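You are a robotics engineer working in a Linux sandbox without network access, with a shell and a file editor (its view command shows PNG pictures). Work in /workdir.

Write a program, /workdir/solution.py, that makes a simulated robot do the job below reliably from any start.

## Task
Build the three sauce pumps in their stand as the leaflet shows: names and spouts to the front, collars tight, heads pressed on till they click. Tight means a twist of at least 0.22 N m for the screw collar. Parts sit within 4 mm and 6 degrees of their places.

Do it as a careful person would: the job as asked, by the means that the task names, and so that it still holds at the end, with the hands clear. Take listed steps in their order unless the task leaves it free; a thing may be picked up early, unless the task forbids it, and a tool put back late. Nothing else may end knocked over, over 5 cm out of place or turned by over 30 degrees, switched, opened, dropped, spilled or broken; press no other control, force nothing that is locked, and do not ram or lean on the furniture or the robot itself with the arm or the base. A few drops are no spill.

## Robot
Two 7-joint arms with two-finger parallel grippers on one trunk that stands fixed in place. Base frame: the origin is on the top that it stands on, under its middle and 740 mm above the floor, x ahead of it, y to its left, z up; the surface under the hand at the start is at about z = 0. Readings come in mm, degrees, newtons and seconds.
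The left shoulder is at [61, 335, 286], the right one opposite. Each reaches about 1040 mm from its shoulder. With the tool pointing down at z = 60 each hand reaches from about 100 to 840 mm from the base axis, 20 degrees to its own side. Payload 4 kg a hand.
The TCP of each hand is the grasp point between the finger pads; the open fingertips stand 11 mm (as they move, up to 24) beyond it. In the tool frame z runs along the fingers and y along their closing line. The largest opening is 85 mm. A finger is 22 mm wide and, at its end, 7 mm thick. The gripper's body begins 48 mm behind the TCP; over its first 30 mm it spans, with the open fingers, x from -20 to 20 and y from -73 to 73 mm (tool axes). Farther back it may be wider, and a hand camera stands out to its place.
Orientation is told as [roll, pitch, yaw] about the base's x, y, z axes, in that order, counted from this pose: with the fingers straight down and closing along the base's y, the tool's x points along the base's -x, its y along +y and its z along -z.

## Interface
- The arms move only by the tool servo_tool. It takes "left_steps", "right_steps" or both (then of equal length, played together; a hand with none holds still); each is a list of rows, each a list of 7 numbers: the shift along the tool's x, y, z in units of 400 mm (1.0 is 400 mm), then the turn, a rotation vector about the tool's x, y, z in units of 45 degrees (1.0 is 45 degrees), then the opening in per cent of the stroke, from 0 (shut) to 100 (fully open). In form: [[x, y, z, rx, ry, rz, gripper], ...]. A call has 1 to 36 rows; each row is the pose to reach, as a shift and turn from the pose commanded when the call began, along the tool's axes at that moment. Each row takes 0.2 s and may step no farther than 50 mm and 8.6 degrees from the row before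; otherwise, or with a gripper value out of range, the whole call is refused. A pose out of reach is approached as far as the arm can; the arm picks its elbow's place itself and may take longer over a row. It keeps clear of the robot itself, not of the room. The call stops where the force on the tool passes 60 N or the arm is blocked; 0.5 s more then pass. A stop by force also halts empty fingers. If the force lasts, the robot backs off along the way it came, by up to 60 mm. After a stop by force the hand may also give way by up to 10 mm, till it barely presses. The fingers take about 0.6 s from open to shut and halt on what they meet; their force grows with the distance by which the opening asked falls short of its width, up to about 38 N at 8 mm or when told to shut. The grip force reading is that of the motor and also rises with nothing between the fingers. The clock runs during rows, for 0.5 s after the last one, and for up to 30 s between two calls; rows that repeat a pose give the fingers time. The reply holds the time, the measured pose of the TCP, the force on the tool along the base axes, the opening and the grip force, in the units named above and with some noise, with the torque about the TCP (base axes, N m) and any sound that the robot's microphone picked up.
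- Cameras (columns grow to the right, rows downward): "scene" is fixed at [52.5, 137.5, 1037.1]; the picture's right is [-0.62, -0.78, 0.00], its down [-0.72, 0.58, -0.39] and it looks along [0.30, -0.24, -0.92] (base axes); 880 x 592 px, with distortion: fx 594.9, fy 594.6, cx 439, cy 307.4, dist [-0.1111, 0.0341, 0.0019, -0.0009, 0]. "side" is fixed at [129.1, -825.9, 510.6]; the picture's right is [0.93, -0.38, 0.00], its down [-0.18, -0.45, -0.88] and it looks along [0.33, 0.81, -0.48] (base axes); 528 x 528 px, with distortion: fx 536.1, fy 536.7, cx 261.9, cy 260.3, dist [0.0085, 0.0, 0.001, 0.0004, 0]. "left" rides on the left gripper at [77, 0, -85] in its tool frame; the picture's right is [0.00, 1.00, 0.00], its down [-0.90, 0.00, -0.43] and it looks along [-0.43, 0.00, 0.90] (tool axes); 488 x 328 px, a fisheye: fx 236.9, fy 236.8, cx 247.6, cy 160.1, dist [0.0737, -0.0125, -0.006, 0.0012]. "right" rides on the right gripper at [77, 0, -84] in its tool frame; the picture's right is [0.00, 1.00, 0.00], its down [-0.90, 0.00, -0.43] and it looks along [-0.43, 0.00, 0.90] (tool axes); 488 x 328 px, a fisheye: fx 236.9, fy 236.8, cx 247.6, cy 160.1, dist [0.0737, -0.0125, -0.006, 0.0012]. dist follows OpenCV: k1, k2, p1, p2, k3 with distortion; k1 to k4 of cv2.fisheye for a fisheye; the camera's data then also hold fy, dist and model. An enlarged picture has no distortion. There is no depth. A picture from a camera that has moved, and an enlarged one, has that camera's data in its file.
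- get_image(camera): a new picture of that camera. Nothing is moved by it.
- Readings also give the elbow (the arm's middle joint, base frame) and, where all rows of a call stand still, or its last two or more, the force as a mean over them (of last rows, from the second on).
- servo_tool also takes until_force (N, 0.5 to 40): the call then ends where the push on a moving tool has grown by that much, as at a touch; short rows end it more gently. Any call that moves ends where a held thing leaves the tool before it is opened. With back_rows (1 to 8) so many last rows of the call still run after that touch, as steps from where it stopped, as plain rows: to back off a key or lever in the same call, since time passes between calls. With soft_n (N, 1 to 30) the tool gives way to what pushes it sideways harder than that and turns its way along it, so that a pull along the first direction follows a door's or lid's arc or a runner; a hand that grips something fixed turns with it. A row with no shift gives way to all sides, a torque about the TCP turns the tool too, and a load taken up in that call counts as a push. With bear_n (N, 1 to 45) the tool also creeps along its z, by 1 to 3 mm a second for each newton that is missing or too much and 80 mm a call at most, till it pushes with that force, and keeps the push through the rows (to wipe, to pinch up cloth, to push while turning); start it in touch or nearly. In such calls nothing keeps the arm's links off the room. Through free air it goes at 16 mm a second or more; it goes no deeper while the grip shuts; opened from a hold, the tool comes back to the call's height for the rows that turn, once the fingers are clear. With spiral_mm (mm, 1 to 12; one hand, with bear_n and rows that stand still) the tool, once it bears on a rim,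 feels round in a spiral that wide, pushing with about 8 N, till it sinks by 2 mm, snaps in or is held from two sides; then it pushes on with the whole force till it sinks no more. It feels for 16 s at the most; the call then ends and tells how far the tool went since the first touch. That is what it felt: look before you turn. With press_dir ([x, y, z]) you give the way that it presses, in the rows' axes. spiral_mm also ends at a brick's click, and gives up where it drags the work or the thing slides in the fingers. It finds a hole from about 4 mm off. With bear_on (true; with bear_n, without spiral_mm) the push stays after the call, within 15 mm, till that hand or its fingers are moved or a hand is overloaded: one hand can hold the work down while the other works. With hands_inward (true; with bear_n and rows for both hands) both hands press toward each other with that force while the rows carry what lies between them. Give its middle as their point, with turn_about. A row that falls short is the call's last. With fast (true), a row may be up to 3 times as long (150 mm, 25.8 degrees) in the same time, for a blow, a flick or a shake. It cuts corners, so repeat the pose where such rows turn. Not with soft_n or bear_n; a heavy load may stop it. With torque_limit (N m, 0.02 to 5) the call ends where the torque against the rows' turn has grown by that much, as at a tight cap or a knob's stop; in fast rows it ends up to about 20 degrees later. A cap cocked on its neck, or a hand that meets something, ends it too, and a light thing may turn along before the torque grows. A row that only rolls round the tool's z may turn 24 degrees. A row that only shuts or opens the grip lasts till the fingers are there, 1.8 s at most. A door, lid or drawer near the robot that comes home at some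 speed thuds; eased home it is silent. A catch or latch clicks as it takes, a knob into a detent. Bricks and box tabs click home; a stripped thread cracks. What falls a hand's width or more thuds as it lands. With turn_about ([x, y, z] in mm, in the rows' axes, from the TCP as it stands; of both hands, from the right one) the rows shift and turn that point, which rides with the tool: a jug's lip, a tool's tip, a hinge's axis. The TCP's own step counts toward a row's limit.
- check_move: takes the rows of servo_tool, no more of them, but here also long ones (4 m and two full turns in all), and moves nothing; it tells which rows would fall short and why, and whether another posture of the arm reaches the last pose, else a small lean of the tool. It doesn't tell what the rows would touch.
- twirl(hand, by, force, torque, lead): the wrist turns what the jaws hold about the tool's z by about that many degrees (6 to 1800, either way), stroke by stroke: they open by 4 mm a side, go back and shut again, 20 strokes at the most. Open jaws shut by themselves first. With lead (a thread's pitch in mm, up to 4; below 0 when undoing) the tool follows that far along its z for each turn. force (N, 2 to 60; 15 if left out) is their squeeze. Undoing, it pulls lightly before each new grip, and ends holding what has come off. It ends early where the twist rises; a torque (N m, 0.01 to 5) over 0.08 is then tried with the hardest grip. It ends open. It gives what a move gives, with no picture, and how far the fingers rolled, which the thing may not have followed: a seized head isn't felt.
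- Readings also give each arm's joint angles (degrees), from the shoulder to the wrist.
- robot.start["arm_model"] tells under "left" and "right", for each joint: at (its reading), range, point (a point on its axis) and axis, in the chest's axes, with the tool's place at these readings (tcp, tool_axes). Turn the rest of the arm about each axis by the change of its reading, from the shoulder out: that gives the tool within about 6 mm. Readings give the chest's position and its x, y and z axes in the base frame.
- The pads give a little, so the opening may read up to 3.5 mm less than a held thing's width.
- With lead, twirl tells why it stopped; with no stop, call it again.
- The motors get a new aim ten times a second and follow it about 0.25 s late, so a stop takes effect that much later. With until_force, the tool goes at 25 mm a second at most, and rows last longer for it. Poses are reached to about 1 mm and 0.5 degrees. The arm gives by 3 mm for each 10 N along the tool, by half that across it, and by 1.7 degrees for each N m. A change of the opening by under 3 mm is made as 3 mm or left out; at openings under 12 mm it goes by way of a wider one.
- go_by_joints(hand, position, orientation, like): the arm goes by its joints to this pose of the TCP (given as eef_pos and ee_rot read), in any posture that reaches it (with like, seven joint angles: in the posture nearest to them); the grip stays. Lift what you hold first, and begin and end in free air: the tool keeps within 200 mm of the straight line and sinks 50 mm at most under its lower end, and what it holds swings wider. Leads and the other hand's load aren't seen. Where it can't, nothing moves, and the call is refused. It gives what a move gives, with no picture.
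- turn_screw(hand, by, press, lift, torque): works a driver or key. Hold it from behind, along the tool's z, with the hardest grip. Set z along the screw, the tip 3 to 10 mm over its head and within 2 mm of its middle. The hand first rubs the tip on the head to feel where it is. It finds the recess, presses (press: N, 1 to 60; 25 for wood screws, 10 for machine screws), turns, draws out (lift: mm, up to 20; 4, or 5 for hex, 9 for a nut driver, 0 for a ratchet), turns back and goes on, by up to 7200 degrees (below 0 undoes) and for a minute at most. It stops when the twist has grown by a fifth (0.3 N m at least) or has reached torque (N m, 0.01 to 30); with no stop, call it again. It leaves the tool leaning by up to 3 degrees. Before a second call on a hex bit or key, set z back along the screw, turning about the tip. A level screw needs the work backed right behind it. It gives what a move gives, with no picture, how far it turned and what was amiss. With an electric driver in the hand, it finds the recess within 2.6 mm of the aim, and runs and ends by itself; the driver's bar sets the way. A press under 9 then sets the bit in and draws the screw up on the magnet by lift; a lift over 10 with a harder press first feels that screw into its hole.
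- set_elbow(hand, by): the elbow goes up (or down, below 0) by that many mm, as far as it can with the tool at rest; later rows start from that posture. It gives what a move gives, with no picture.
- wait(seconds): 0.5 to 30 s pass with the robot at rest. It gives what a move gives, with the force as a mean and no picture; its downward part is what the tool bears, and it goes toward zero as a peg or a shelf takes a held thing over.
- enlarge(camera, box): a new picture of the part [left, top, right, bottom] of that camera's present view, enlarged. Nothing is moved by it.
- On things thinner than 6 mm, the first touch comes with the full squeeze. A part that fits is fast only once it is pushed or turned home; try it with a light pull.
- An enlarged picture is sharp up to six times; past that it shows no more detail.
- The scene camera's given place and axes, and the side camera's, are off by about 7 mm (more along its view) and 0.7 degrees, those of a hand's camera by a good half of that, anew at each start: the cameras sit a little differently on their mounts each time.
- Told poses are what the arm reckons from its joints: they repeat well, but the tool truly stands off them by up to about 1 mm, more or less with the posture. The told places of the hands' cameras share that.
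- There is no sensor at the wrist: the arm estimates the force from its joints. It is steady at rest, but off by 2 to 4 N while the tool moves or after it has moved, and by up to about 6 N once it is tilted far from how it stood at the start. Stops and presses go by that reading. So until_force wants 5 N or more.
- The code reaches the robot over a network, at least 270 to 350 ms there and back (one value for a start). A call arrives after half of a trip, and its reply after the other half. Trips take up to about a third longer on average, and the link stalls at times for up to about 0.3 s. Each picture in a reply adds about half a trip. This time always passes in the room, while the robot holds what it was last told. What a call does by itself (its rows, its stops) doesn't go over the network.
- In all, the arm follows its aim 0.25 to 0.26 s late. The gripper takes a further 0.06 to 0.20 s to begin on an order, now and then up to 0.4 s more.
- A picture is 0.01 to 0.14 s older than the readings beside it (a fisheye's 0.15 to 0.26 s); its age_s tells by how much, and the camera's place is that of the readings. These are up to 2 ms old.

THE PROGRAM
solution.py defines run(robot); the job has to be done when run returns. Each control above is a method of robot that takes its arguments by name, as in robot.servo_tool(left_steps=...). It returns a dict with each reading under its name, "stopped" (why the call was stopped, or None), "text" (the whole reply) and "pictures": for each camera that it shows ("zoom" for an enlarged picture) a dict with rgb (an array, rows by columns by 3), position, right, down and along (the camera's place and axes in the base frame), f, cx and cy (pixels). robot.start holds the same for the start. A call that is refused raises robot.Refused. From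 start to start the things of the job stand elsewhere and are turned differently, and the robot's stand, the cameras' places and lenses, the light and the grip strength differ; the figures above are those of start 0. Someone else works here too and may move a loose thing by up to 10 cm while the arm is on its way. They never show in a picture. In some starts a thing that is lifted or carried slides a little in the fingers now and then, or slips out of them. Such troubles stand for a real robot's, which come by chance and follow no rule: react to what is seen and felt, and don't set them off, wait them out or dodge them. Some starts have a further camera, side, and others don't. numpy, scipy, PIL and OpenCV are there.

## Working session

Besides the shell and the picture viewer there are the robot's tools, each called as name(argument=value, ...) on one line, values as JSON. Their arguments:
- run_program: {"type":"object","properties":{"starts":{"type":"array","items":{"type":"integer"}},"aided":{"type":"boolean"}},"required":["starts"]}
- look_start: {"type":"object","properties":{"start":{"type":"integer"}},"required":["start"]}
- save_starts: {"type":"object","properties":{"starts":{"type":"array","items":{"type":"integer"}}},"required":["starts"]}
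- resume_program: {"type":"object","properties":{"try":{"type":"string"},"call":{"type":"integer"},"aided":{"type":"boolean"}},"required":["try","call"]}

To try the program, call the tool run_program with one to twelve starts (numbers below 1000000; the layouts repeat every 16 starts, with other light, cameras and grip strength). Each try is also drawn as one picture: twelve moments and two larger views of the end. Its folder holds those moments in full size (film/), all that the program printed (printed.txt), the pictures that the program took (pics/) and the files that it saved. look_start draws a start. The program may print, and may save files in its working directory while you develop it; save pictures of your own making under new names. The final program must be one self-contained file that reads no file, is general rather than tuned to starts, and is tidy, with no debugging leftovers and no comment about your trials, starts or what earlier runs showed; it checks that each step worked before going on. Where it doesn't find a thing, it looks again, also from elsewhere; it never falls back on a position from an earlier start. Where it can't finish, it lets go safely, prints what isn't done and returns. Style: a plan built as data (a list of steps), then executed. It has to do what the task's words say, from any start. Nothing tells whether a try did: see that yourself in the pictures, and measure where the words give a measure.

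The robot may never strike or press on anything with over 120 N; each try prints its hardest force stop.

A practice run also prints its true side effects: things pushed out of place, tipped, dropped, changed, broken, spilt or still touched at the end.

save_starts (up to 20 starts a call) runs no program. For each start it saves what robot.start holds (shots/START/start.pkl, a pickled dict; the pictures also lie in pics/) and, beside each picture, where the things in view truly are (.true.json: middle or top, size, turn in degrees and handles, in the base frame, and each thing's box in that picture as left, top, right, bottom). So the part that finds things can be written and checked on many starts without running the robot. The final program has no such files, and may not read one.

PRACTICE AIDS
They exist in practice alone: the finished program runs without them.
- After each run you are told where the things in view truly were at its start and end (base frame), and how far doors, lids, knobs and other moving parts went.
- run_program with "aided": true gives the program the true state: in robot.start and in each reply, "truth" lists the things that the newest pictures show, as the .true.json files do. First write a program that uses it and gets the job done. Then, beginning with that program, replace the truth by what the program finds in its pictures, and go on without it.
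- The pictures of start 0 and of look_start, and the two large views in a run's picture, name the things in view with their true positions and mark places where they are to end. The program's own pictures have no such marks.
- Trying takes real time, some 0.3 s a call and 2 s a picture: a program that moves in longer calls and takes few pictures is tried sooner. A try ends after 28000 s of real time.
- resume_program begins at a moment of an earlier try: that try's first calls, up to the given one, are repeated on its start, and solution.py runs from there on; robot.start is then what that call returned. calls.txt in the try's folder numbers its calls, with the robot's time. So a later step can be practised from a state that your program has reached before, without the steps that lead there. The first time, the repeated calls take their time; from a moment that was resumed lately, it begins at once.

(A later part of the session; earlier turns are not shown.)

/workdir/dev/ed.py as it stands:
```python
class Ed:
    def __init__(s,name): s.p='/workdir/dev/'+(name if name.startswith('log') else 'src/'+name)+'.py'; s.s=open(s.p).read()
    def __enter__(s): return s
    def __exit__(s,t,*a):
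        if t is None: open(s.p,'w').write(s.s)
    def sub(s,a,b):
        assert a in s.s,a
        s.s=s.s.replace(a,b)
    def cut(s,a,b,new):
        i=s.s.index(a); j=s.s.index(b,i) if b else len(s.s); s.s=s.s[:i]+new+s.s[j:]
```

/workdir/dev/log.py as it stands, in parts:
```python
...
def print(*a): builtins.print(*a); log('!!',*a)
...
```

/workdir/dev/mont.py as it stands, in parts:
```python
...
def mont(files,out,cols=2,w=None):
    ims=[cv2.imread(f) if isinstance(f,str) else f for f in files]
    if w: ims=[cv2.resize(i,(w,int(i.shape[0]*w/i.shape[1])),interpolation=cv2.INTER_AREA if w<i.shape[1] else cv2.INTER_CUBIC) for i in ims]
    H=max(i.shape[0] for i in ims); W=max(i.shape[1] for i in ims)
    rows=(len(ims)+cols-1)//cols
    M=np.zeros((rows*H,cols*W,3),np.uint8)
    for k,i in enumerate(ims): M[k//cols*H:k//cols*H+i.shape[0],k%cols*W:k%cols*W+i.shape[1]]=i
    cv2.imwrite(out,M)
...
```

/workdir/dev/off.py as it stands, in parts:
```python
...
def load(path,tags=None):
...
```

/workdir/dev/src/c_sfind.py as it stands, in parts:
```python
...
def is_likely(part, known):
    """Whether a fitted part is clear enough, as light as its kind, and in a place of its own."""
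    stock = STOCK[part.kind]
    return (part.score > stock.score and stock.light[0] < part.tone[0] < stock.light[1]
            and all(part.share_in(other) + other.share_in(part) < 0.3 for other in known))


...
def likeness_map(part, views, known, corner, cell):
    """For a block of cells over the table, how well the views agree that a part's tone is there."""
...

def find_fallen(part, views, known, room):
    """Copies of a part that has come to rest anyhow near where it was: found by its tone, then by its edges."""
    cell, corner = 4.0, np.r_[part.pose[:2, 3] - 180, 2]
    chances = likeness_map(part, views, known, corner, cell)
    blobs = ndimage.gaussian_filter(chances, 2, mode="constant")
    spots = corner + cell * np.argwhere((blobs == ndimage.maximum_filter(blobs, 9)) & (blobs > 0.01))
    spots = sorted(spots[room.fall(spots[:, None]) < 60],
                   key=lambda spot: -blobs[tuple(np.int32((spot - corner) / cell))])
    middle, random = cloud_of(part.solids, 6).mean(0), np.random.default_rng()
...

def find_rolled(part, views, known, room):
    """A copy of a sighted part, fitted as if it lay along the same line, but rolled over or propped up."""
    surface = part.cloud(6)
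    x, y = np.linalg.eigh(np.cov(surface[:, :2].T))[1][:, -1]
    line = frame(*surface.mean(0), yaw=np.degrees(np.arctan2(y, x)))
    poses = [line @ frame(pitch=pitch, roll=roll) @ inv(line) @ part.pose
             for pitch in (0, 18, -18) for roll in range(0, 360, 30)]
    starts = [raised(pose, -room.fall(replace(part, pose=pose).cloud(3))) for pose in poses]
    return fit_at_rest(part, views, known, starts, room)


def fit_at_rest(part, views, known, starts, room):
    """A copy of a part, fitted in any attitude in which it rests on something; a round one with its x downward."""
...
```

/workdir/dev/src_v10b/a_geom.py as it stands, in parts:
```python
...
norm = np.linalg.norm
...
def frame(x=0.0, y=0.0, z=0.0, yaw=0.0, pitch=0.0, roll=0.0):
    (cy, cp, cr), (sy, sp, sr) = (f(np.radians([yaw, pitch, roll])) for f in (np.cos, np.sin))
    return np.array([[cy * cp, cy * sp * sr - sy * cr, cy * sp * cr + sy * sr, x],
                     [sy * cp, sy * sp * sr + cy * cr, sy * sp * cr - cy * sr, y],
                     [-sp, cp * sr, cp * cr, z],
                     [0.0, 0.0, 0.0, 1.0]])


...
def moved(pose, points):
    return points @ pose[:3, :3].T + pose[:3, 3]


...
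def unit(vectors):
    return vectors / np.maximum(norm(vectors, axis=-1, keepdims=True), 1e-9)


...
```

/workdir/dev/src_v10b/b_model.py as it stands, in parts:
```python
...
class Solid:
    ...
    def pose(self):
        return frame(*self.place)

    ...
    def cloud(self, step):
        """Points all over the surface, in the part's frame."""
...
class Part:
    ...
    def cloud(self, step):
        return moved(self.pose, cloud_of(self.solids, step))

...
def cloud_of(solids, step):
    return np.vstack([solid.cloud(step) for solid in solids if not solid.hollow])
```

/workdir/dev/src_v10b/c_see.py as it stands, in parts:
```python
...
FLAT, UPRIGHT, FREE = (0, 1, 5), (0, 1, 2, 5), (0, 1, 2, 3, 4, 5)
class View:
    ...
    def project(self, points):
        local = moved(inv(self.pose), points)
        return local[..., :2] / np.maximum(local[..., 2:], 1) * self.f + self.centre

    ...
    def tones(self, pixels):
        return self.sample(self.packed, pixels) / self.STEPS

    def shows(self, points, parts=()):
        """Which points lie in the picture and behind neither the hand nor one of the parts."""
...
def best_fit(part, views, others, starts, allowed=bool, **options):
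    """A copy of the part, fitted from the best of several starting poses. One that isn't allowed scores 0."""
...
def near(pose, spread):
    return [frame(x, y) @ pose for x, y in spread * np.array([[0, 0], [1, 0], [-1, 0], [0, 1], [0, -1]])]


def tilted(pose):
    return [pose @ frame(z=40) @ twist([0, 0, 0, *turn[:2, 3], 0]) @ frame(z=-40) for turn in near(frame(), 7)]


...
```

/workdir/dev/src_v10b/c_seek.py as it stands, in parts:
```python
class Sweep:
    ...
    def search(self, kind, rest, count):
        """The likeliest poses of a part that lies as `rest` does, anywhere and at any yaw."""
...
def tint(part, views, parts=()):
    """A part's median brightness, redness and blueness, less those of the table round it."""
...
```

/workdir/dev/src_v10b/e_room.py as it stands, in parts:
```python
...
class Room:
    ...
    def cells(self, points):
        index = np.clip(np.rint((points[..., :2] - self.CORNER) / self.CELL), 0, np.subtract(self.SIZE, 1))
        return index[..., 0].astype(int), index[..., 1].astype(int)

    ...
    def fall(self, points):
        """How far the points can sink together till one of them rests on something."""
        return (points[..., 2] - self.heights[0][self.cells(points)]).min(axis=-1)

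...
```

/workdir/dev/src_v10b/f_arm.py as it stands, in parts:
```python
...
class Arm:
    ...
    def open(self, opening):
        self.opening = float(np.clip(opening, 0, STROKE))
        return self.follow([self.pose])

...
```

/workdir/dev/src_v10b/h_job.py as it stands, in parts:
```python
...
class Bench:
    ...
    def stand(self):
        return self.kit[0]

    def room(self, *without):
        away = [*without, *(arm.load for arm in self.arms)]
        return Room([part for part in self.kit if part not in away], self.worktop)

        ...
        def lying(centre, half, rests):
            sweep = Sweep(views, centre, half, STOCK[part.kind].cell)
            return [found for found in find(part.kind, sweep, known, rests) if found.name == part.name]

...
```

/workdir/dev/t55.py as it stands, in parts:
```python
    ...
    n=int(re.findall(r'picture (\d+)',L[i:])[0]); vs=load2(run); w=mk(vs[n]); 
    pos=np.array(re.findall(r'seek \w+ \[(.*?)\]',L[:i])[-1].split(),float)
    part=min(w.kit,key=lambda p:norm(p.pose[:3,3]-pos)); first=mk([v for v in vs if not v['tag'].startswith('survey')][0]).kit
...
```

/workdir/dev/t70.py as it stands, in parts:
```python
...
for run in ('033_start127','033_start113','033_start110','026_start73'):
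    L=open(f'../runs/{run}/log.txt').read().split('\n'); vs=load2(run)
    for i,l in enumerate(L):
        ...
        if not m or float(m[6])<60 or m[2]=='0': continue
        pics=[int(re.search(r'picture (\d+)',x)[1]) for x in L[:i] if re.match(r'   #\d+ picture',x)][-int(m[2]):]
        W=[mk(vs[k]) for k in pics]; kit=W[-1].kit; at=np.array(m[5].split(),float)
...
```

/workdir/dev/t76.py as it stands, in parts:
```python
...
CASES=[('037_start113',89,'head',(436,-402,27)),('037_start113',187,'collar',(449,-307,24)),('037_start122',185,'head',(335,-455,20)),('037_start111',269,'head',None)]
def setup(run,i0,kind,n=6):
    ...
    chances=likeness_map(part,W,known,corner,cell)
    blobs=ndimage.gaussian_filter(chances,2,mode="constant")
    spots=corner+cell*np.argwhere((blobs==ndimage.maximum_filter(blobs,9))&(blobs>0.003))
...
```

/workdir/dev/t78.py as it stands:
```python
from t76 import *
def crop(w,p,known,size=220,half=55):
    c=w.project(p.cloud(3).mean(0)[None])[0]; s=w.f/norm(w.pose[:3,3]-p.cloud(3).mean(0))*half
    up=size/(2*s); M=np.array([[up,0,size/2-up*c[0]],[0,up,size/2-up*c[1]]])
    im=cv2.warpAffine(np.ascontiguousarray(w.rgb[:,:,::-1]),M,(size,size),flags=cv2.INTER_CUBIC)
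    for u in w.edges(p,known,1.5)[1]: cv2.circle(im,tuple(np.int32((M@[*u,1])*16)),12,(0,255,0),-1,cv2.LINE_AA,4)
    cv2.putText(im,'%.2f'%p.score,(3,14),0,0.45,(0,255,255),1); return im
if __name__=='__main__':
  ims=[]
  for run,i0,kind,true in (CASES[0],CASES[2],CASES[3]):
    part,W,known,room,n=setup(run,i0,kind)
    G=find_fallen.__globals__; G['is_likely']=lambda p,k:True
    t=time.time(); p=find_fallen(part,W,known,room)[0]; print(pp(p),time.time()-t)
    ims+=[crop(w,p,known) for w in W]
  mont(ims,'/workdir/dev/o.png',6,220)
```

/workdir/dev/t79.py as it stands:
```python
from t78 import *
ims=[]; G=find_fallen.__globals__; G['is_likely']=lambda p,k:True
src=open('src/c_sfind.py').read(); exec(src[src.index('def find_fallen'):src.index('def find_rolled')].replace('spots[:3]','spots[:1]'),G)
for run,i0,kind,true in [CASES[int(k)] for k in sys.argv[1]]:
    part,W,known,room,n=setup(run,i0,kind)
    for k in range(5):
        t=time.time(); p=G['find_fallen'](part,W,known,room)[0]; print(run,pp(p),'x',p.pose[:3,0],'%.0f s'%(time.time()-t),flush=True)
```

```bash
cd /workdir/dev; python - <<'E'
from ed import Ed
with Ed('c_sfind') as e:
    e.cut('''    middle, random = cloud_of(part.solids, 6).mean(0), np.random.default_rng()''','''    return [copy for copy in found if is_likely(replace(copy, tone''','''    surface, random, found = cloud_of(part.solids, 6), np.random.default_rng(), []
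    for spot in spots[:3]:
        poses = np.tile(np.eye(4), (4000, 1, 1))
        poses[:, :3, :3] = Rotation.random(len(poses), random).as_matrix()
        poses[:, :3, 3] = random.normal(spot, 8, (len(poses), 3)) - poses[:, :3, :3] @ surface.mean(0)
        clouds = np.array([moved(pose, surface) for pose in poses])
        falls = np.outer(room.fall(clouds), [0, 0, 1])
        poses[:, :3, 3] -= falls
        merit = ndimage.map_coordinates(chances, ((clouds - falls[:, None] - corner) / cell).T, order=1).mean(0)
        found.append(fit_at_rest(part, views, known, poses[np.argsort(-merit)[:40]], room))
''')
E
grep -n "fall(" src/*.py; cat > t80.py <<'E'
from t78 import *
ims=[]
def pose_of(t,x,zs):
    x=unit(np.array(x,float)); out=[]
    for r in range(0,360,30):
        y=unit(np.cross([0,0,1],x)); T=np.eye(4); T[:3,:3]=np.c_[x,y,np.cross(x,y)]; T[:3,3]=t
        out.append(T@frame(roll=r)@frame(z=-10))
    return out
TRUE={}
for k,t,x in ((0,(448,-383,18),(-.47,-.82,.32)),(1,None,None),(2,(331,-483,22),(-.38,.92,-.13)),(3,(393,-62,22),(.6,-.05,.8))):
    run,i0,kind,true=CASES[k]; part,W,known,room,n=setup(run,i0,kind)
    st=[q for T in pose_of(t,x,0) for q in near(T,4)] if t else [frame(440.7,-308.1,17.3,0,31.8)]
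    p=best_fit(part,W,known,st,freedom=FREE,reaches=(9,7,5,4,3,2,1.5,1.5)); TRUE[k]=p.pose
    c=p.cloud(3); print(pp(p),'x',p.pose[:3,0],'fall %.1f'%room.fall(c),[round(float((c[:,2]-cv2.erode(room.heights[0],np.ones((m,m)))[room.cells(c)]).min()),1) for m in (3,5,7)],tint(p,W,known))
    ims+=[crop(w,p,known) for w in W]
pickle.dump(TRUE,open('true4.pkl','wb'))
mont(ims,'/workdir/dev/o.png',6,220)
E
OMP_NUM_THREADS=1 python t80.py
```

```text
src/c_sfind.py:86:    spots = sorted(spots[room.fall(spots[:, None]) < 60],
src/c_sfind.py:94:        falls = np.outer(room.fall(clouds), [0, 0, 1])
src/c_sfind.py:108:    starts = [raised(pose, -room.fall(replace(part, pose=pose).cloud(3))) for pose in poses]
src/c_sfind.py:114:    rests = lambda copy: abs(room.fall(copy.cloud(3))) < 6
src/e_room.py:54:    def fall(self, points):
src/h_job.py:210:        yield [found for found in lying(self.stand.pose[:2, 3], 160, ledges) if abs(room.fall(found.cloud(3))) < 9]
head xyz [ 457.39 -388.03   19.81] yaw -121.5 lean 92.2 score 0.50 x [-0.5  -0.81  0.3 ] fall -37.4 [0.2, 0.2, 0.2] [-0.27 -0.22  0.27]
collar xyz [ 440.7  -308.09   17.34] yaw 0.0 lean 31.8 score 0.67 x [ 0.85  0.   -0.53] fall -1.2 [-1.1, -1.1, -1.1] [-0.54 -0.3   0.43]
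head xyz [ 336.47 -486.85   14.67] yaw 107.1 lean 15.9 score 0.28 x [-0.29  0.93 -0.22] fall -3.6 [-1.1, 4.7, 4.7] [-0.19 -0.25  0.41]
head xyz [385.84 -62.99  25.69] yaw -3.7 lean 116.1 score 0.45 x [ 0.44 -0.03  0.9 ] fall -9.6 [-7.1, 0.5, 0.5] [-0.49 -0.16  0.21]
```

View /workdir/dev/o.png

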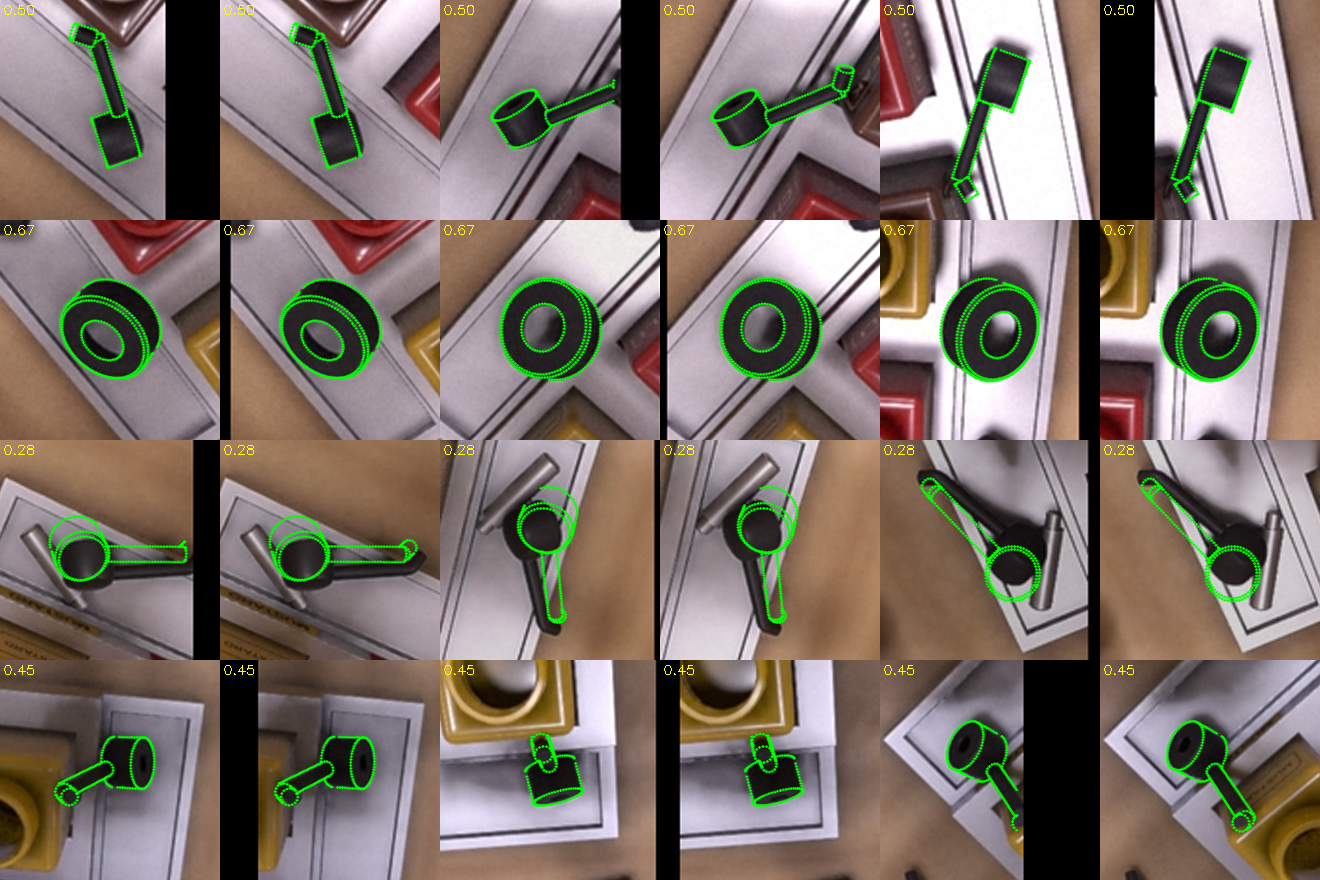

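```bash
cd /workdir/dev; python - <<'E'
from ed import Ed
with Ed('e_room') as e:
    e.sub('''        self.heights = [cv2.dilate(height, disc) for disc in discs]
''','''        self.heights, self.ground = [cv2.dilate(height, disc) for disc in discs], cv2.erode(height, np.ones((5, 5)))
''')
    e.sub('''        """How far the points can sink together till one of them rests on something."""
        return (points[..., 2] - self.heights[0][self.cells(points)]).min(axis=-1)
''','''        """How far the points can sink together till one of them rests on something. They may brush a wall."""
        return (points[..., 2] - self.ground[self.cells(points)]).min(axis=-1)

    def bears(self, part):
        return -6 < self.fall(part.cloud(3)) < 9
''')
with Ed('c_sfind') as e:
    e.sub('''    rests = lambda copy: abs(room.fall(copy.cloud(3))) < 6
    rough = best_fit(part, views, known, starts, rests, freedom=FREE, reaches=(9, 7, 5, 4, 3, 2, 1.5))
    found = best_fit(part, views, known, tilted(rough.pose), rests, freedom=FREE, reaches=(6, 4, 2.5, 1.5, 1.5))
''','''    rough = best_fit(part, views, known, starts, room.bears, freedom=FREE, reaches=(9, 7, 5, 4, 3, 2, 1.5))
    found = best_fit(part, views, known, tilted(rough.pose), room.bears, freedom=FREE, reaches=(6, 4, 2.5, 1.5, 1.5))
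''')
    e.sub('''    return [copy for copy in found if is_likely(replace(copy, tone=tint(copy, views, known)), known)]
''','''    return [copy for copy in found if is_likely(copy, known)]
''')
with Ed('h_job') as e:
    e.sub('''        yield [found for found in lying(self.stand.pose[:2, 3], 160, ledges) if abs(room.fall(found.cloud(3))) < 9]
''','''        yield [found for found in lying(self.stand.pose[:2, 3], 160, ledges) if room.bears(found)]
''')
E
sed -i 's/range(5)/range(6)/' t79.py; export OMP_NUM_THREADS=1; (timeout 550 python t79.py 01 > a.txt 2>&1 &  timeout 550 python t79.py 23 > b.txt 2>&1; wait); cat a.txt b.txt
```

```text
037_start113 head xyz [ 457.4  -388.01   19.57] yaw -121.5 lean 92.3 score 0.50 x [-0.49 -0.81  0.32] 18 s
037_start113 head xyz [ 461.   -382.26   23.55] yaw -121.6 lean 92.3 score 0.38 x [-0.52 -0.84  0.15] 18 s
037_start113 head xyz [ 456.07 -387.42   18.7 ] yaw -119.1 lean 85.1 score 0.41 x [-0.43 -0.76  0.48] 18 s
037_start113 head xyz [ 457.34 -387.66   18.25] yaw -120.9 lean 91.4 score 0.47 x [-0.48 -0.8   0.36] 18 s
037_start113 head xyz [ 457.04 -387.8    18.55] yaw -120.6 lean 89.5 score 0.42 x [-0.4  -0.67  0.63] 18 s
037_start113 head xyz [ 457.2  -387.98   19.37] yaw -121.2 lean 90.5 score 0.43 x [-0.43 -0.71  0.56] 18 s
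037_start113 collar xyz [ 440.7  -308.09   17.36] yaw 0.1 lean 31.8 score 0.67 x [ 0.85  0.   -0.53] 17 s
037_start113 collar xyz [ 440.69 -308.09   17.38] yaw 0.0 lean 31.8 score 0.67 x [ 0.85  0.   -0.53] 17 s
037_start113 collar xyz [ 440.7  -308.09   17.36] yaw -0.1 lean 31.8 score 0.67 x [ 0.85 -0.   -0.53] 17 s
037_start113 collar xyz [ 440.7  -308.09   17.35] yaw -0.0 lean 31.8 score 0.67 x [ 0.85 -0.   -0.53] 17 s
037_start113 collar xyz [ 440.7  -308.09   17.35] yaw -0.0 lean 31.8 score 0.67 x [ 0.85 -0.   -0.53] 17 s
037_start113 collar xyz [ 440.7  -308.09   17.36] yaw -0.1 lean 31.8 score 0.67 x [ 0.85 -0.   -0.53] 17 s
037_start122 head xyz [ 337.1  -478.78   25.81] yaw 106.3 lean 134.4 score 0.37 x [-0.28  0.95 -0.16] 20 s
037_start122 head xyz [ 340.79 -480.75   16.53] yaw 105.4 lean 17.3 score 0.33 x [-0.26  0.94 -0.22] 20 s
037_start122 head xyz [ 337.46 -480.75   16.21] yaw 112.4 lean 54.5 score 0.45 x [-0.38  0.92 -0.13] 20 s
037_start122 head xyz [ 350.21 -477.23   27.4 ] yaw 102.7 lean 130.5 score 0.34 x [-0.22  0.97  0.1 ] 20 s
037_start122 head xyz [ 341.99 -478.51   29.96] yaw 112.5 lean 163.8 score 0.37 x [-0.38  0.92 -0.13] 19 s
037_start122 head xyz [ 345.2  -481.75   29.8 ] yaw 109.5 lean 167.5 score 0.36 x [-0.33  0.94  0.1 ] 19 s
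037_start111 head xyz [385.62 -62.91  25.03] yaw -3.8 lean 114.5 score 0.51 x [ 0.42 -0.03  0.91] 19 s
037_start111 head xyz [385.6  -62.91  24.95] yaw -4.0 lean 114.5 score 0.51 x [ 0.42 -0.03  0.91] 19 s
037_start111 head xyz [385.6  -62.91  24.94] yaw -4.0 lean 114.5 score 0.51 x [ 0.42 -0.03  0.91] 19 s
037_start111 head xyz [401.52 -61.44  17.74] yaw 8.8 lean 64.8 score 0.40 x [0.42 0.07 0.9 ] 19 s
037_start111 head xyz [401.32 -61.11  15.77] yaw -4.5 lean 59.7 score 0.40 x [ 0.51 -0.04  0.86] 19 s
037_start111 head xyz [401.42 -61.2   15.67] yaw -3.0 lean 58.8 score 0.41 x [ 0.52 -0.03  0.85] 19 s
```

```bash
cd /workdir/dev; python - <<'E'
from ed import Ed
with Ed('c_sfind') as e:
    e.sub('''    surface = part.cloud(6)
    x, y = np.linalg.eigh(np.cov(surface[:, :2].T))[1][:, -1]
    line = frame(*surface.mean(0), yaw=np.degrees(np.arctan2(y, x)))
''','''    surface, flatter = part.cloud(6), np.array([1, 1, 0.8])
    x, y, z = unit(np.linalg.eigh(np.cov((surface * flatter).T))[1][:, -1] / flatter)
    line = frame(*surface.mean(0), *np.degrees([np.arctan2(y, x), -np.arcsin(z)]))
''')
E
cat > t81.py <<'E'
from t78 import *
G=find_fallen.__globals__; G['is_likely']=lambda p,k:True
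src=open('src/c_sfind.py').read(); exec(src[src.index('def find_fallen'):src.index('def find_rolled')].replace('spots[:3]','spots[:1]'),G)
for run,i0,kind,true in [CASES[int(k)] for k in sys.argv[1]]:
    part,W,known,room,n=setup(run,i0,kind)
    for k in range(5):
        p=G['find_fallen'](part,W,known,room)[0]; q=find_rolled(p,W,known,room); print(run,'%.2f ->'%p.score,pp(q),'x',q.pose[:3,0],flush=True)
E
export OMP_NUM_THREADS=1; (timeout 560 python t81.py 01 > a.txt 2>&1 &  timeout 560 python t81.py 23 > b.txt 2>&1; wait); cat a.txt b.txt
```

```text
037_start113 0.36 -> head xyz [ 441.96 -378.77   18.69] yaw -126.2 lean 88.0 score 0.37 x [-0.24 -0.32  0.92]
037_start113 0.34 -> head xyz [ 441.49 -378.26   17.58] yaw -124.7 lean 87.8 score 0.35 x [-0.35 -0.5   0.79]
037_start113 0.50 -> head xyz [ 457.4  -388.04   19.78] yaw -121.5 lean 92.2 score 0.50 x [-0.5  -0.81  0.31]
037_start113 0.36 -> head xyz [ 442.64 -379.32   20.46] yaw -136.2 lean 87.9 score 0.38 x [-0.12 -0.11  0.99]
037_start113 0.37 -> head xyz [ 441.77 -378.64   18.4 ] yaw -141.6 lean 85.2 score 0.37 x [-0.19 -0.15  0.97]
037_start113 0.67 -> collar xyz [ 440.7  -308.09   17.34] yaw -0.0 lean 31.8 score 0.67 x [ 0.85 -0.   -0.53]
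037_start113 0.67 -> collar xyz [ 440.7  -308.09   17.34] yaw 0.0 lean 31.8 score 0.67 x [ 0.85  0.   -0.53]
037_start113 0.67 -> collar xyz [ 440.7  -308.09   17.34] yaw -0.0 lean 31.8 score 0.67 x [ 0.85 -0.   -0.53]
037_start113 0.67 -> collar xyz [ 440.7  -308.09   17.34] yaw 0.1 lean 31.8 score 0.67 x [ 0.85  0.   -0.53]
037_start113 0.67 -> collar xyz [ 440.7  -308.09   17.36] yaw -0.1 lean 31.8 score 0.67 x [ 0.85 -0.   -0.53]
037_start122 0.35 -> head xyz [ 337.47 -480.76   16.2 ] yaw 112.4 lean 54.5 score 0.45 x [-0.38  0.92 -0.13]
037_start122 0.34 -> head xyz [ 337.47 -480.75   16.21] yaw 112.4 lean 54.5 score 0.45 x [-0.38  0.92 -0.13]
037_start122 0.37 -> head xyz [ 337.47 -480.75   16.2 ] yaw 112.4 lean 54.5 score 0.45 x [-0.38  0.92 -0.13]
037_start122 0.31 -> head xyz [ 339.34 -476.01   26.25] yaw 137.0 lean 79.5 score 0.31 x [-0.13  0.12  0.98]
037_start122 0.32 -> head xyz [ 337.47 -480.75   16.21] yaw 112.4 lean 54.5 score 0.45 x [-0.38  0.92 -0.13]
037_start111 0.51 -> head xyz [385.6  -62.91  24.94] yaw -4.0 lean 114.5 score 0.51 x [ 0.42 -0.03  0.91]
037_start111 0.41 -> head xyz [385.6  -62.91  24.95] yaw -4.0 lean 114.5 score 0.51 x [ 0.42 -0.03  0.91]
037_start111 0.51 -> head xyz [385.6  -62.91  24.96] yaw -4.0 lean 114.5 score 0.51 x [ 0.42 -0.03  0.91]
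037_start111 0.41 -> head xyz [385.6  -62.91  24.94] yaw -4.0 lean 114.5 score 0.51 x [ 0.42 -0.03  0.91]
037_start111 0.51 -> head xyz [385.6  -62.91  24.95] yaw -4.0 lean 114.5 score 0.51 x [ 0.42 -0.03  0.91]
```

```bash
cd /workdir/dev; grep -v "^   #" ../runs/037_start104/log.txt | awk '/STEP rescue/{f=1} /STEP drop/{f=0} f' | grep -v "^  ->\|^        " | cut -c1-190 > r104.txt; for p in "111 0" "111 7" "122 0" "104 0" "113 6"; do set -- $p; echo "== $p"; awk -v n=$2 '$0 ~ "STEP rescue "n{f=1} /RESCUE/{if(f)exit} f' r$1.txt | grep -v "^!!" | head -9 | cut -c1-170; done
```

```text
== 111 0
==== STEP rescue 0 real 604
  refit seek 2 True plunger [375.3  36.2  10. ] yaw -171.2 lean 90.0 sc 0.40 | true-est [ 0.7 -8.3 11. ] dyaw 54 tilt 65 z [4.0, 38.0]
  rolled plunger [373.   32.5  36. ] yaw -155.1 lean 99.1 sc 0.00 | true-est [  4.6  -7.9 -11. ] dyaw 38 tilt 65 z [4.0, 38.0]
  seek plunger [375.3  36.2  10. ] yaw -171.2 lean 90.0 sc 0.40 | true-est [ 0.7 -8.3 11. ] dyaw 54 tilt 65 z [4.0, 38.0]
  lies at [35.4 -3.2 10. ] x [ 0.  0. -1.] z [-0.9 -0.4 -0. ]
  refit take_stock 2 True pan [201.6 -89.3   0. ] yaw 95.8 lean 0.0 sc 0.59 | true-est [ 0.4 -0.7  0. ] dyaw 0 tilt 0 z [0.0, 18.0]
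  setback no hand can take it as it lies
  refit seek 2 True plunger [376.7  36.7   9.3] yaw 11.2 lean 83.2 sc 0.44 | true-est [-0.7 -8.   8.8] dyaw -128 tilt 65 z [4.0, 38.0]
  rolled plunger [372.3  43.9  20.6] yaw 2.3 lean 74.2 sc 0.32 | true-est [ 3.7 -9.9 -6.4] dyaw -119 tilt 65 z [4.0, 38.0]
== 111 7
==== STEP rescue 7 real 3838
  refit seek 2 True plunger [366.9 -36.1  12. ] yaw 177.1 lean 90.0 sc 0.37
  rolled plunger [368.4 -36.4  12.4] yaw -6.1 lean 71.0 sc 0.46
  seek plunger [368.4 -36.4  12.4] yaw -6.1 lean 71.0 sc 0.46
  lies at [33.9 79.1 20.4] x [-0.3 -0.  -0.9] z [-0.9 -0.   0.3]
  refit take_stock 2 True pan [201.4 -89.5   0. ] yaw 95.8 lean 0.0 sc 0.60
  refit take_stock 2 True head [ 466.3 -174.7    0. ] yaw 149.5 lean 0.0 sc 0.67
  refit take_stock 2 True head [300.4 -11.7   0. ] yaw 91.0 lean 0.0 sc 0.70
  refit take_stock 2 True plunger [376.5  37.2   8.6] yaw 11.5 lean 82.9 sc 0.38
== 122 0
==== STEP rescue 0 real 625
  refit seek 2 True plunger [ 339.4 -510.2   13.1] yaw -124.8 lean 90.0 sc 0.67 | true-est [-1.  -0.1 -1.1] dyaw -1 tilt 90 z [5.0, 19.0]
  rolled plunger [ 339.4 -510.1   13. ] yaw 54.2 lean 89.8 sc 0.66 | true-est [-1.  -0.2 -1. ] dyaw 180 tilt 90 z [5.0, 19.0]
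  seek plunger [ 339.4 -510.2   13.1] yaw -124.8 lean 90.0 sc 0.67 | true-est [-1.  -0.1 -1.1] dyaw -1 tilt 90 z [5.0, 19.0]
  lies at [35.1 93.4 13.1] x [ 0.  0. -1.] z [-0.5 -0.8 -0. ]
  refit take_stock 2 True barrel [ 245.  -490.2    1.1] yaw 0.0 lean 0.0 sc 0.78 | true-est [-0.   0.2 -1.1] dyaw -156 tilt 0 z [0.0, 90.0]
  refit take_stock 2 True head [ 352.2 -585.4    0. ] yaw -163.3 lean 0.0 sc 0.69 | true-est [-1.2 -0.8  0.5] dyaw 0 tilt 0 z [0.0, 21.0]
  refit take_stock 2 True head [ 234.2 -563.5    0. ] yaw -62.8 lean 0.0 sc 0.66 | true-est [-0.1 -0.1  0.5] dyaw -0 tilt 0 z [0.0, 21.0]
  refit take_stock 2 True head [ 457.3 -618.4    0. ] yaw 172.9 lean 0.0 sc 0.67 | true-est [-105.5   22.4    0.5] dyaw 24 tilt 0 z [0.0, 21.0]
== 104 0
==== STEP rescue 0 real 645
  refit seek 2 True plunger [ 481.8 -400.6   32. ] yaw -0.0 lean 90.0 sc 0.52 | true-est [ -73.8 -117.   -10. ] dyaw -159 tilt 64 z [3.0, 40.0]
  rolled plunger [ 482.  -396.8   25. ] yaw -176.8 lean 82.2 sc 0.00 | true-est [ -74.3 -118.8   -6.4] dyaw 18 tilt 64 z [3.0, 40.0]
  seek plunger [ 481.8 -400.6   32. ] yaw -0.0 lean 90.0 sc 0.52 | true-est [ -73.8 -117.   -10. ] dyaw -159 tilt 64 z [3.0, 40.0]
  lies at [ -40.8 -124.5   32. ] x [-0. -0. -1.] z [ 1. -0. -0.]
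  refit pick 1 True plunger [ 437.9 -397.3   32. ] yaw 0.0 lean 90.0 sc 0.41 | true-est [ -79.9 -119.8  -10. ] dyaw -159 tilt 64 z [3.0, 40.0]
  refit pick 2 True plunger [ 439.2 -397.3   32. ] yaw 0.0 lean 90.0 sc 0.36 | true-est [ -81.2 -119.8  -10. ] dyaw -159 tilt 64 z [3.0, 40.0]
  setback it lies otherwise than it seemed
  lies at [ -47.  -127.3   32. ] x [-0. -0. -1.] z [-1. -0.  0.]
== 113 6
==== STEP rescue 6 real 3672
  refit seek 2 True head [ 499.  -350.9   20. ] yaw 49.4 lean 178.4 sc 0.67 | true-est [-0.6 -0.6  0.8] dyaw 180 tilt 180 z [0.0, 21.0]
  rolled head [ 498.9 -351.1   20.6] yaw 49.3 lean 178.4 sc 0.67 | true-est [-0.5 -0.4  0.5] dyaw 180 tilt 180 z [0.0, 21.0]
  seek head [ 499.  -350.9   20. ] yaw 49.4 lean 178.4 sc 0.67 | true-est [-0.6 -0.6  0.8] dyaw 180 tilt 180 z [0.0, 21.0]
  lies at [94.6 15.8 10.4] x [0.7 0.8 0. ] z [ 0.  0. -1.]
  setback no hand can take it as it lies
  refit seek 2 True head [ 499.1 -350.6   20. ] yaw 49.3 lean 178.4 sc 0.67 | true-est [-0.8 -0.9  0.9] dyaw 180 tilt 180 z [0.0, 21.0]
  rolled head [ 499.1 -350.7   20.2] yaw 49.4 lean 178.5 sc 0.65 | true-est [-0.6 -0.7  1.1] dyaw 180 tilt 180 z [0.0, 21.0]
  seek head [ 499.1 -350.6   20. ] yaw 49.3 lean 178.4 sc 0.67 | true-est [-0.8 -0.9  0.9] dyaw 180 tilt 180 z [0.0, 21.0]
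```

```bash
cd /workdir/dev; cat > t82.py <<'E'
from t76 import *
for s in sys.argv[1].split(','):
    run='037_start'+s; L=open(f'../runs/{run}/log.txt').read()
    for m in re.finditer(r'TEST DROP (\d) (head|collar)',L):
        T=L[m.end():]; T=T[:T.index('RESCUE')]
        i0=int(re.search(r'picture (\d+)',T)[1]); k=re.search(r'  seek \w+ \[(.*?)\]',T)
        if not k: continue
        at=np.array(k[1].split(),float)
        try: part,W,known,room,n=setup(run,i0,m[2])
        except Exception as e: print(run,m[1],e); continue
        cell,corner=4.0,np.r_[part.pose[:2,3]-180,2]
        blobs=ndimage.gaussian_filter(likeness_map(part,W,known,corner,cell),2,mode="constant")
        spots=corner+cell*np.argwhere((blobs==ndimage.maximum_filter(blobs,9))&(blobs>0.01))
        spots=sorted(spots[room.fall(spots[:,None])<60],key=lambda s:-blobs[tuple(np.int32((s-corner)/cell))])
        print(run,m[1],m[2],n,'found at',at,'from drop %.0f'%norm((at-part.pose[:3,3])[:2]),'top spots off by',[int(norm((x-at)[:2])) for x in spots[:3]],flush=True)
E
export OMP_NUM_THREADS=1; (timeout 560 python t82.py 104,113 > a.txt 2>&1 &  timeout 560 python t82.py 111,122 > b.txt 2>&1; wait); cat a.txt b.txt
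```

```text
037_start104 1 head 1 found at [ 334.1 -618.4    0. ] from drop 23 top spots off by [126, 3, 116]
037_start104 2 collar 1 found at [ 377.4 -584.6   13. ] from drop 1 top spots off by [73, 133, 145]
037_start104 3 head 1 found at [ 382.5 -575.9    5.9] from drop 3 top spots off by [63, 132, 138]
037_start104 6 head 1 found at [ 334.  -521.3    0. ] from drop 22 top spots off by [114, 62, 6]
037_start113 3 head 2 found at [ 451.7 -349.9    5.7] from drop 7 top spots off by [35, 55, 108]
037_start113 6 head 2 found at [ 499.  -350.9   20. ] from drop 58 top spots off by [63, 135, 215]
037_start111 1 head 1 found at [404.8 110.3   6.6] from drop 12 top spots off by [52, 112, 208]
037_start111 2 collar 1 found at [357.  100.9  25. ] from drop 67 top spots off by [105, 7, 113]
037_start111 3 head 1 found at [397.   57.3  23.6] from drop 29 top spots off by [85, 58, 186]
037_start122 1 head 1 found at [ 361.4 -394.5    6.7] from drop 77 top spots off by [53, 82, 103]
037_start122 2 collar 1 found at [ 486.7 -473.9   56.2] from drop 174 top spots off by [166, 105, 343]
037_start122 6 head 2 found at [ 352.1 -330.5   20.7] from drop 35 top spots off by [143, 72, 7]
```

```bash
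cd /workdir/dev; cat > t83.py <<'E'
from t76 import *
out=[]
for s in sys.argv[1].split(','):
    run='037_start'+s; L=open(f'../runs/{run}/log.txt').read()
    for m in re.finditer(r'TEST DROP (\d) (head|collar)',L):
        T=L[m.end():]; T=T[:T.index('RESCUE')]
        i0=int(re.search(r'picture (\d+)',T)[1]); k=re.search(r'  lies at \[(.*?)\]',T)
        part,W,known,room,n=setup(run,i0,m[2])
        at=moved(known[0].pose,np.array(k[1].split(),float)) if k else {'113 1':(449,-393,22),'113 2':(445,-308,24),'122 3':(333,-470,22),'111 6':(397,-62,30)}[s+' '+m[1]]
        at=np.array(at,float)
        cell,corner=4.0,np.r_[part.pose[:2,3]-180,2]
        grid=corner+cell*np.indices((91,91,30)).reshape(3,-1).T
        D=[];S=[]
        for w in W:
            seen=np.zeros((91,91,30),bool); dev=np.zeros((91,91,30,3),np.float16)
            for l in range(30):
                sp=corner+cell*np.insert(np.indices((91,91)).reshape(2,-1).T,2,l,axis=1); se=w.shows(sp,known)
                if se.sum()>300:
                    t=w.tones(w.project(sp))[:,0]; dev[:,:,l]=(t-np.median(t[se],axis=0)).reshape(91,91,3); seen[:,:,l]=se.reshape(91,91)
            D.append(dev);S.append(seen)
        gf=(grid[:,2]-room.ground[room.cells(grid)]).reshape(91,91,30).astype(np.float16)
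        g2=(grid[:,2]-room.heights[2][room.cells(grid)]).reshape(91,91,30).astype(np.float16)
        pickle.dump(dict(D=np.array(D),S=np.array(S),at=at,corner=corner,tone=part.tone,fall=gf,fall2=g2,kind=m[2],depth=room.depth[room.cells(grid)].reshape(91,91,30).astype(np.float16)),open(f'/tmp/m_{s}_{m[1]}.pkl','wb'))
        print(run,m[1],m[2],at.round(),flush=True)
E
export OMP_NUM_THREADS=1; (timeout 560 python t83.py 104,113 > a.txt 2>&1 &  timeout 560 python t83.py 111,122 > b.txt 2>&1; wait); cat a.txt b.txt | wc -l
cat > t84.py <<'E'
import pickle,glob,numpy as np
from scipy import ndimage
norm=np.linalg.norm
def spots(d,f,sig=2,plus=1):
    D=d['D'].astype(np.float32); S=d['S']
    ch=((S*f(D,d)).sum(0)/(S.sum(0)+plus))**2
    b=ndimage.gaussian_filter(ch,sig,mode='constant')
    I=np.argwhere((b==ndimage.maximum_filter(b,9))&(b>0.01)&(d['fall']<60)); I=I[np.argsort(-b[tuple(I.T)])]
    return d['corner']+4*I,b[tuple(I.T)]
V={'old':lambda D,d:np.exp(-(norm((D-d['tone'])*[.6,1,1],axis=-1)/.3)**2),
   'dark':lambda D,d:np.clip(-2*D[...,0]-.6,0,1)}
if __name__=='__main__':
  for f in sorted(glob.glob('/tmp/m_*.pkl')):
    d=pickle.load(open(f,'rb')); row=[]
    i=tuple(np.clip(np.int32((d['at']-d['corner'])/4+.5),0,(90,90,29)))
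    for k,fn in V.items():
        s,v=spots(d,fn); r=[j for j,x in enumerate(s) if norm(x-d['at'])<30]
        row.append('%s rank %s %.2f top %s %.2f'%(k,r[0] if r else '-',v[r[0]] if r else 0,s[0].round(),v[0]))
    print(f[7:-4],d['kind'],d['at'].round(),'seen',d['S'][(slice(None),*i)].sum(),*row,sep=' | ')
E
python t84.py
```

```text
16
104_1 | head | [ 326. -605.   10.] | seen | 6 | old rank 0 0.33 top [ 336. -595.   14.] 0.33 | dark rank 1 0.37 top [ 256. -519.   38.] 0.47
104_2 | collar | [ 377. -585.   21.] | seen | 6 | old rank 8 0.05 top [ 421. -472.   62.] 0.12 | dark rank 3 0.35 top [ 433. -536.   94.] 0.48
104_3 | head | [ 368. -581.   16.] | seen | 6 | old rank - 0.00 top [ 338. -589.   18.] 0.17 | dark rank 3 0.37 top [ 430. -533.   94.] 0.51
104_6 | head | [ 330. -506.   10.] | seen | 6 | old rank 0 0.35 top [ 338. -493.   14.] 0.35 | dark rank 2 0.40 top [ 426. -453.   98.] 0.48
111_1 | head | [392. 119.  17.] | seen | 6 | old rank - 0.00 top [416. 194.  14.] 0.33 | dark rank 5 0.27 top [456. 122.  98.] 0.46
111_2 | collar | [360. 101.  18.] | seen | 4 | old rank 0 0.24 top [362.  98.  14.] 0.24 | dark rank 1 0.43 top [462. 114.  98.] 0.56
111_3 | head | [383.  62.  13.] | seen | 6 | old rank 2 0.20 top [554. -55.  58.] 0.21 | dark rank 8 0.19 top [462. 113.  98.] 0.55
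111_6 | head | [397. -62.  30.] | seen | 6 | old rank - 0.00 top [ 426. -112.   14.] 0.30 | dark rank 0 0.54 top [398. -60.  26.] 0.54
113_1 | head | [ 449. -393.   22.] | seen | 6 | old rank 17 0.04 top [ 558. -473.   74.] 0.20 | dark rank 0 0.38 top [ 446. -385.   22.] 0.38
113_2 | collar | [ 445. -308.   24.] | seen | 6 | old rank - 0.00 top [ 326. -276.   14.] 0.17 | dark rank 0 0.52 top [ 438. -316.   30.] 0.52
113_3 | head | [ 467. -348.   16.] | seen | 6 | old rank 1 0.18 top [ 532. -276.   14.] 0.20 | dark rank 3 0.28 top [ 440. -316.   30.] 0.50
113_6 | head | [ 509. -339.   10.] | seen | 4 | old rank 0 0.22 top [ 488. -339.   14.] 0.22 | dark rank 3 0.30 top [ 444. -319.   26.] 0.45
122_1 | head | [ 348. -387.   17.] | seen | 5 | old rank 6 0.17 top [ 384. -544.   14.] 0.26 | dark rank 9 0.25 top [ 412. -412.   98.] 0.53
122_2 | collar | [ 494. -474.   58.] | seen | 3 | old rank 3 0.14 top [ 329. -331.   14.] 0.17 | dark rank 4 0.27 top [ 417. -323.   98.] 0.49
122_3 | head | [ 333. -470.   22.] | seen | 6 | old rank 10 0.07 top [ 322. -433.   14.] 0.12 | dark rank 0 0.50 top [ 342. -477.   22.] 0.50
122_6 | head | [ 337. -341.   18.] | seen | 6 | old rank 1 0.15 top [ 484. -310.   14.] 0.19 | dark rank 2 0.36 top [ 344. -474.   22.] 0.42
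```

```bash
cd /workdir/dev; python - <<'E'
s=open('t83.py').read()
s=s.replace("se=w.shows(sp,known)","eye=w.pose[:3,3]; se=w.shows(eye+(sp-eye)*eye[2]/(eye[2]-sp[0,2]),known[1:])&w.shows(sp,known[:1])")
open('t83.py','w').write(s)
E
export OMP_NUM_THREADS=1; (timeout 560 python t83.py 104,113 > a.txt 2>&1 &  timeout 560 python t83.py 111,122 > b.txt 2>&1; wait); cat a.txt b.txt | wc -l; python t84.py
```

```text
16
104_1 | head | [ 326. -605.   10.] | seen | 6 | old rank 0 0.34 top [ 336. -595.   14.] 0.34 | dark rank 0 0.38 top [ 336. -615.   14.] 0.38
104_2 | collar | [ 377. -585.   21.] | seen | 6 | old rank 5 0.04 top [ 425. -576.   42.] 0.09 | dark rank 0 0.36 top [ 389. -572.   22.] 0.36
104_3 | head | [ 368. -581.   16.] | seen | 6 | old rank - 0.00 top [ 338. -589.   18.] 0.18 | dark rank 0 0.37 top [ 382. -577.   22.] 0.37
104_6 | head | [ 330. -506.   10.] | seen | 6 | old rank 0 0.36 top [ 338. -493.   14.] 0.36 | dark rank 0 0.40 top [ 338. -517.   14.] 0.40
111_1 | head | [392. 119.  17.] | seen | 6 | old rank - 0.00 top [416. 194.  18.] 0.37 | dark rank 0 0.27 top [408. 110.  22.] 0.27
111_2 | collar | [360. 101.  18.] | seen | 4 | old rank 0 0.25 top [362.  98.  14.] 0.25 | dark rank 0 0.43 top [350.  98.  18.] 0.43
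111_3 | head | [383.  62.  13.] | seen | 6 | old rank 1 0.22 top [454. 181.  18.] 0.23 | dark rank 0 0.18 top [402.  61.  22.] 0.18
111_6 | head | [397. -62.  30.] | seen | 6 | old rank - 0.00 top [ 426. -112.   18.] 0.32 | dark rank 0 0.54 top [398. -60.  26.] 0.54
113_1 | head | [ 449. -393.   22.] | seen | 6 | old rank - 0.00 top [ 530. -349.   14.] 0.19 | dark rank 0 0.38 top [ 446. -385.   22.] 0.38
113_2 | collar | [ 445. -308.   24.] | seen | 6 | old rank - 0.00 top [ 330. -272.   18.] 0.19 | dark rank 0 0.51 top [ 438. -316.   30.] 0.51
113_3 | head | [ 467. -348.   16.] | seen | 6 | old rank 1 0.19 top [ 528. -276.   18.] 0.21 | dark rank 1 0.28 top [ 440. -316.   30.] 0.50
113_6 | head | [ 509. -339.   10.] | seen | 4 | old rank 0 0.23 top [ 488. -335.   18.] 0.23 | dark rank 1 0.30 top [ 444. -319.   26.] 0.45
122_1 | head | [ 348. -387.   17.] | seen | 5 | old rank 4 0.18 top [ 384. -544.   18.] 0.28 | dark rank 0 0.26 top [ 364. -400.   22.] 0.26
122_2 | collar | [ 494. -474.   58.] | seen | 0 | old rank - 0.00 top [ 329. -331.   18.] 0.18 | dark rank - 0.00 top [ 353. -375.   22.] 0.36
122_3 | head | [ 333. -470.   22.] | seen | 6 | old rank - 0.00 top [ 322. -433.   14.] 0.13 | dark rank 0 0.49 top [ 342. -477.   26.] 0.49
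122_6 | head | [ 337. -341.   18.] | seen | 6 | old rank 1 0.16 top [ 480. -318.   18.] 0.20 | dark rank 1 0.36 top [ 344. -474.   22.] 0.41
```

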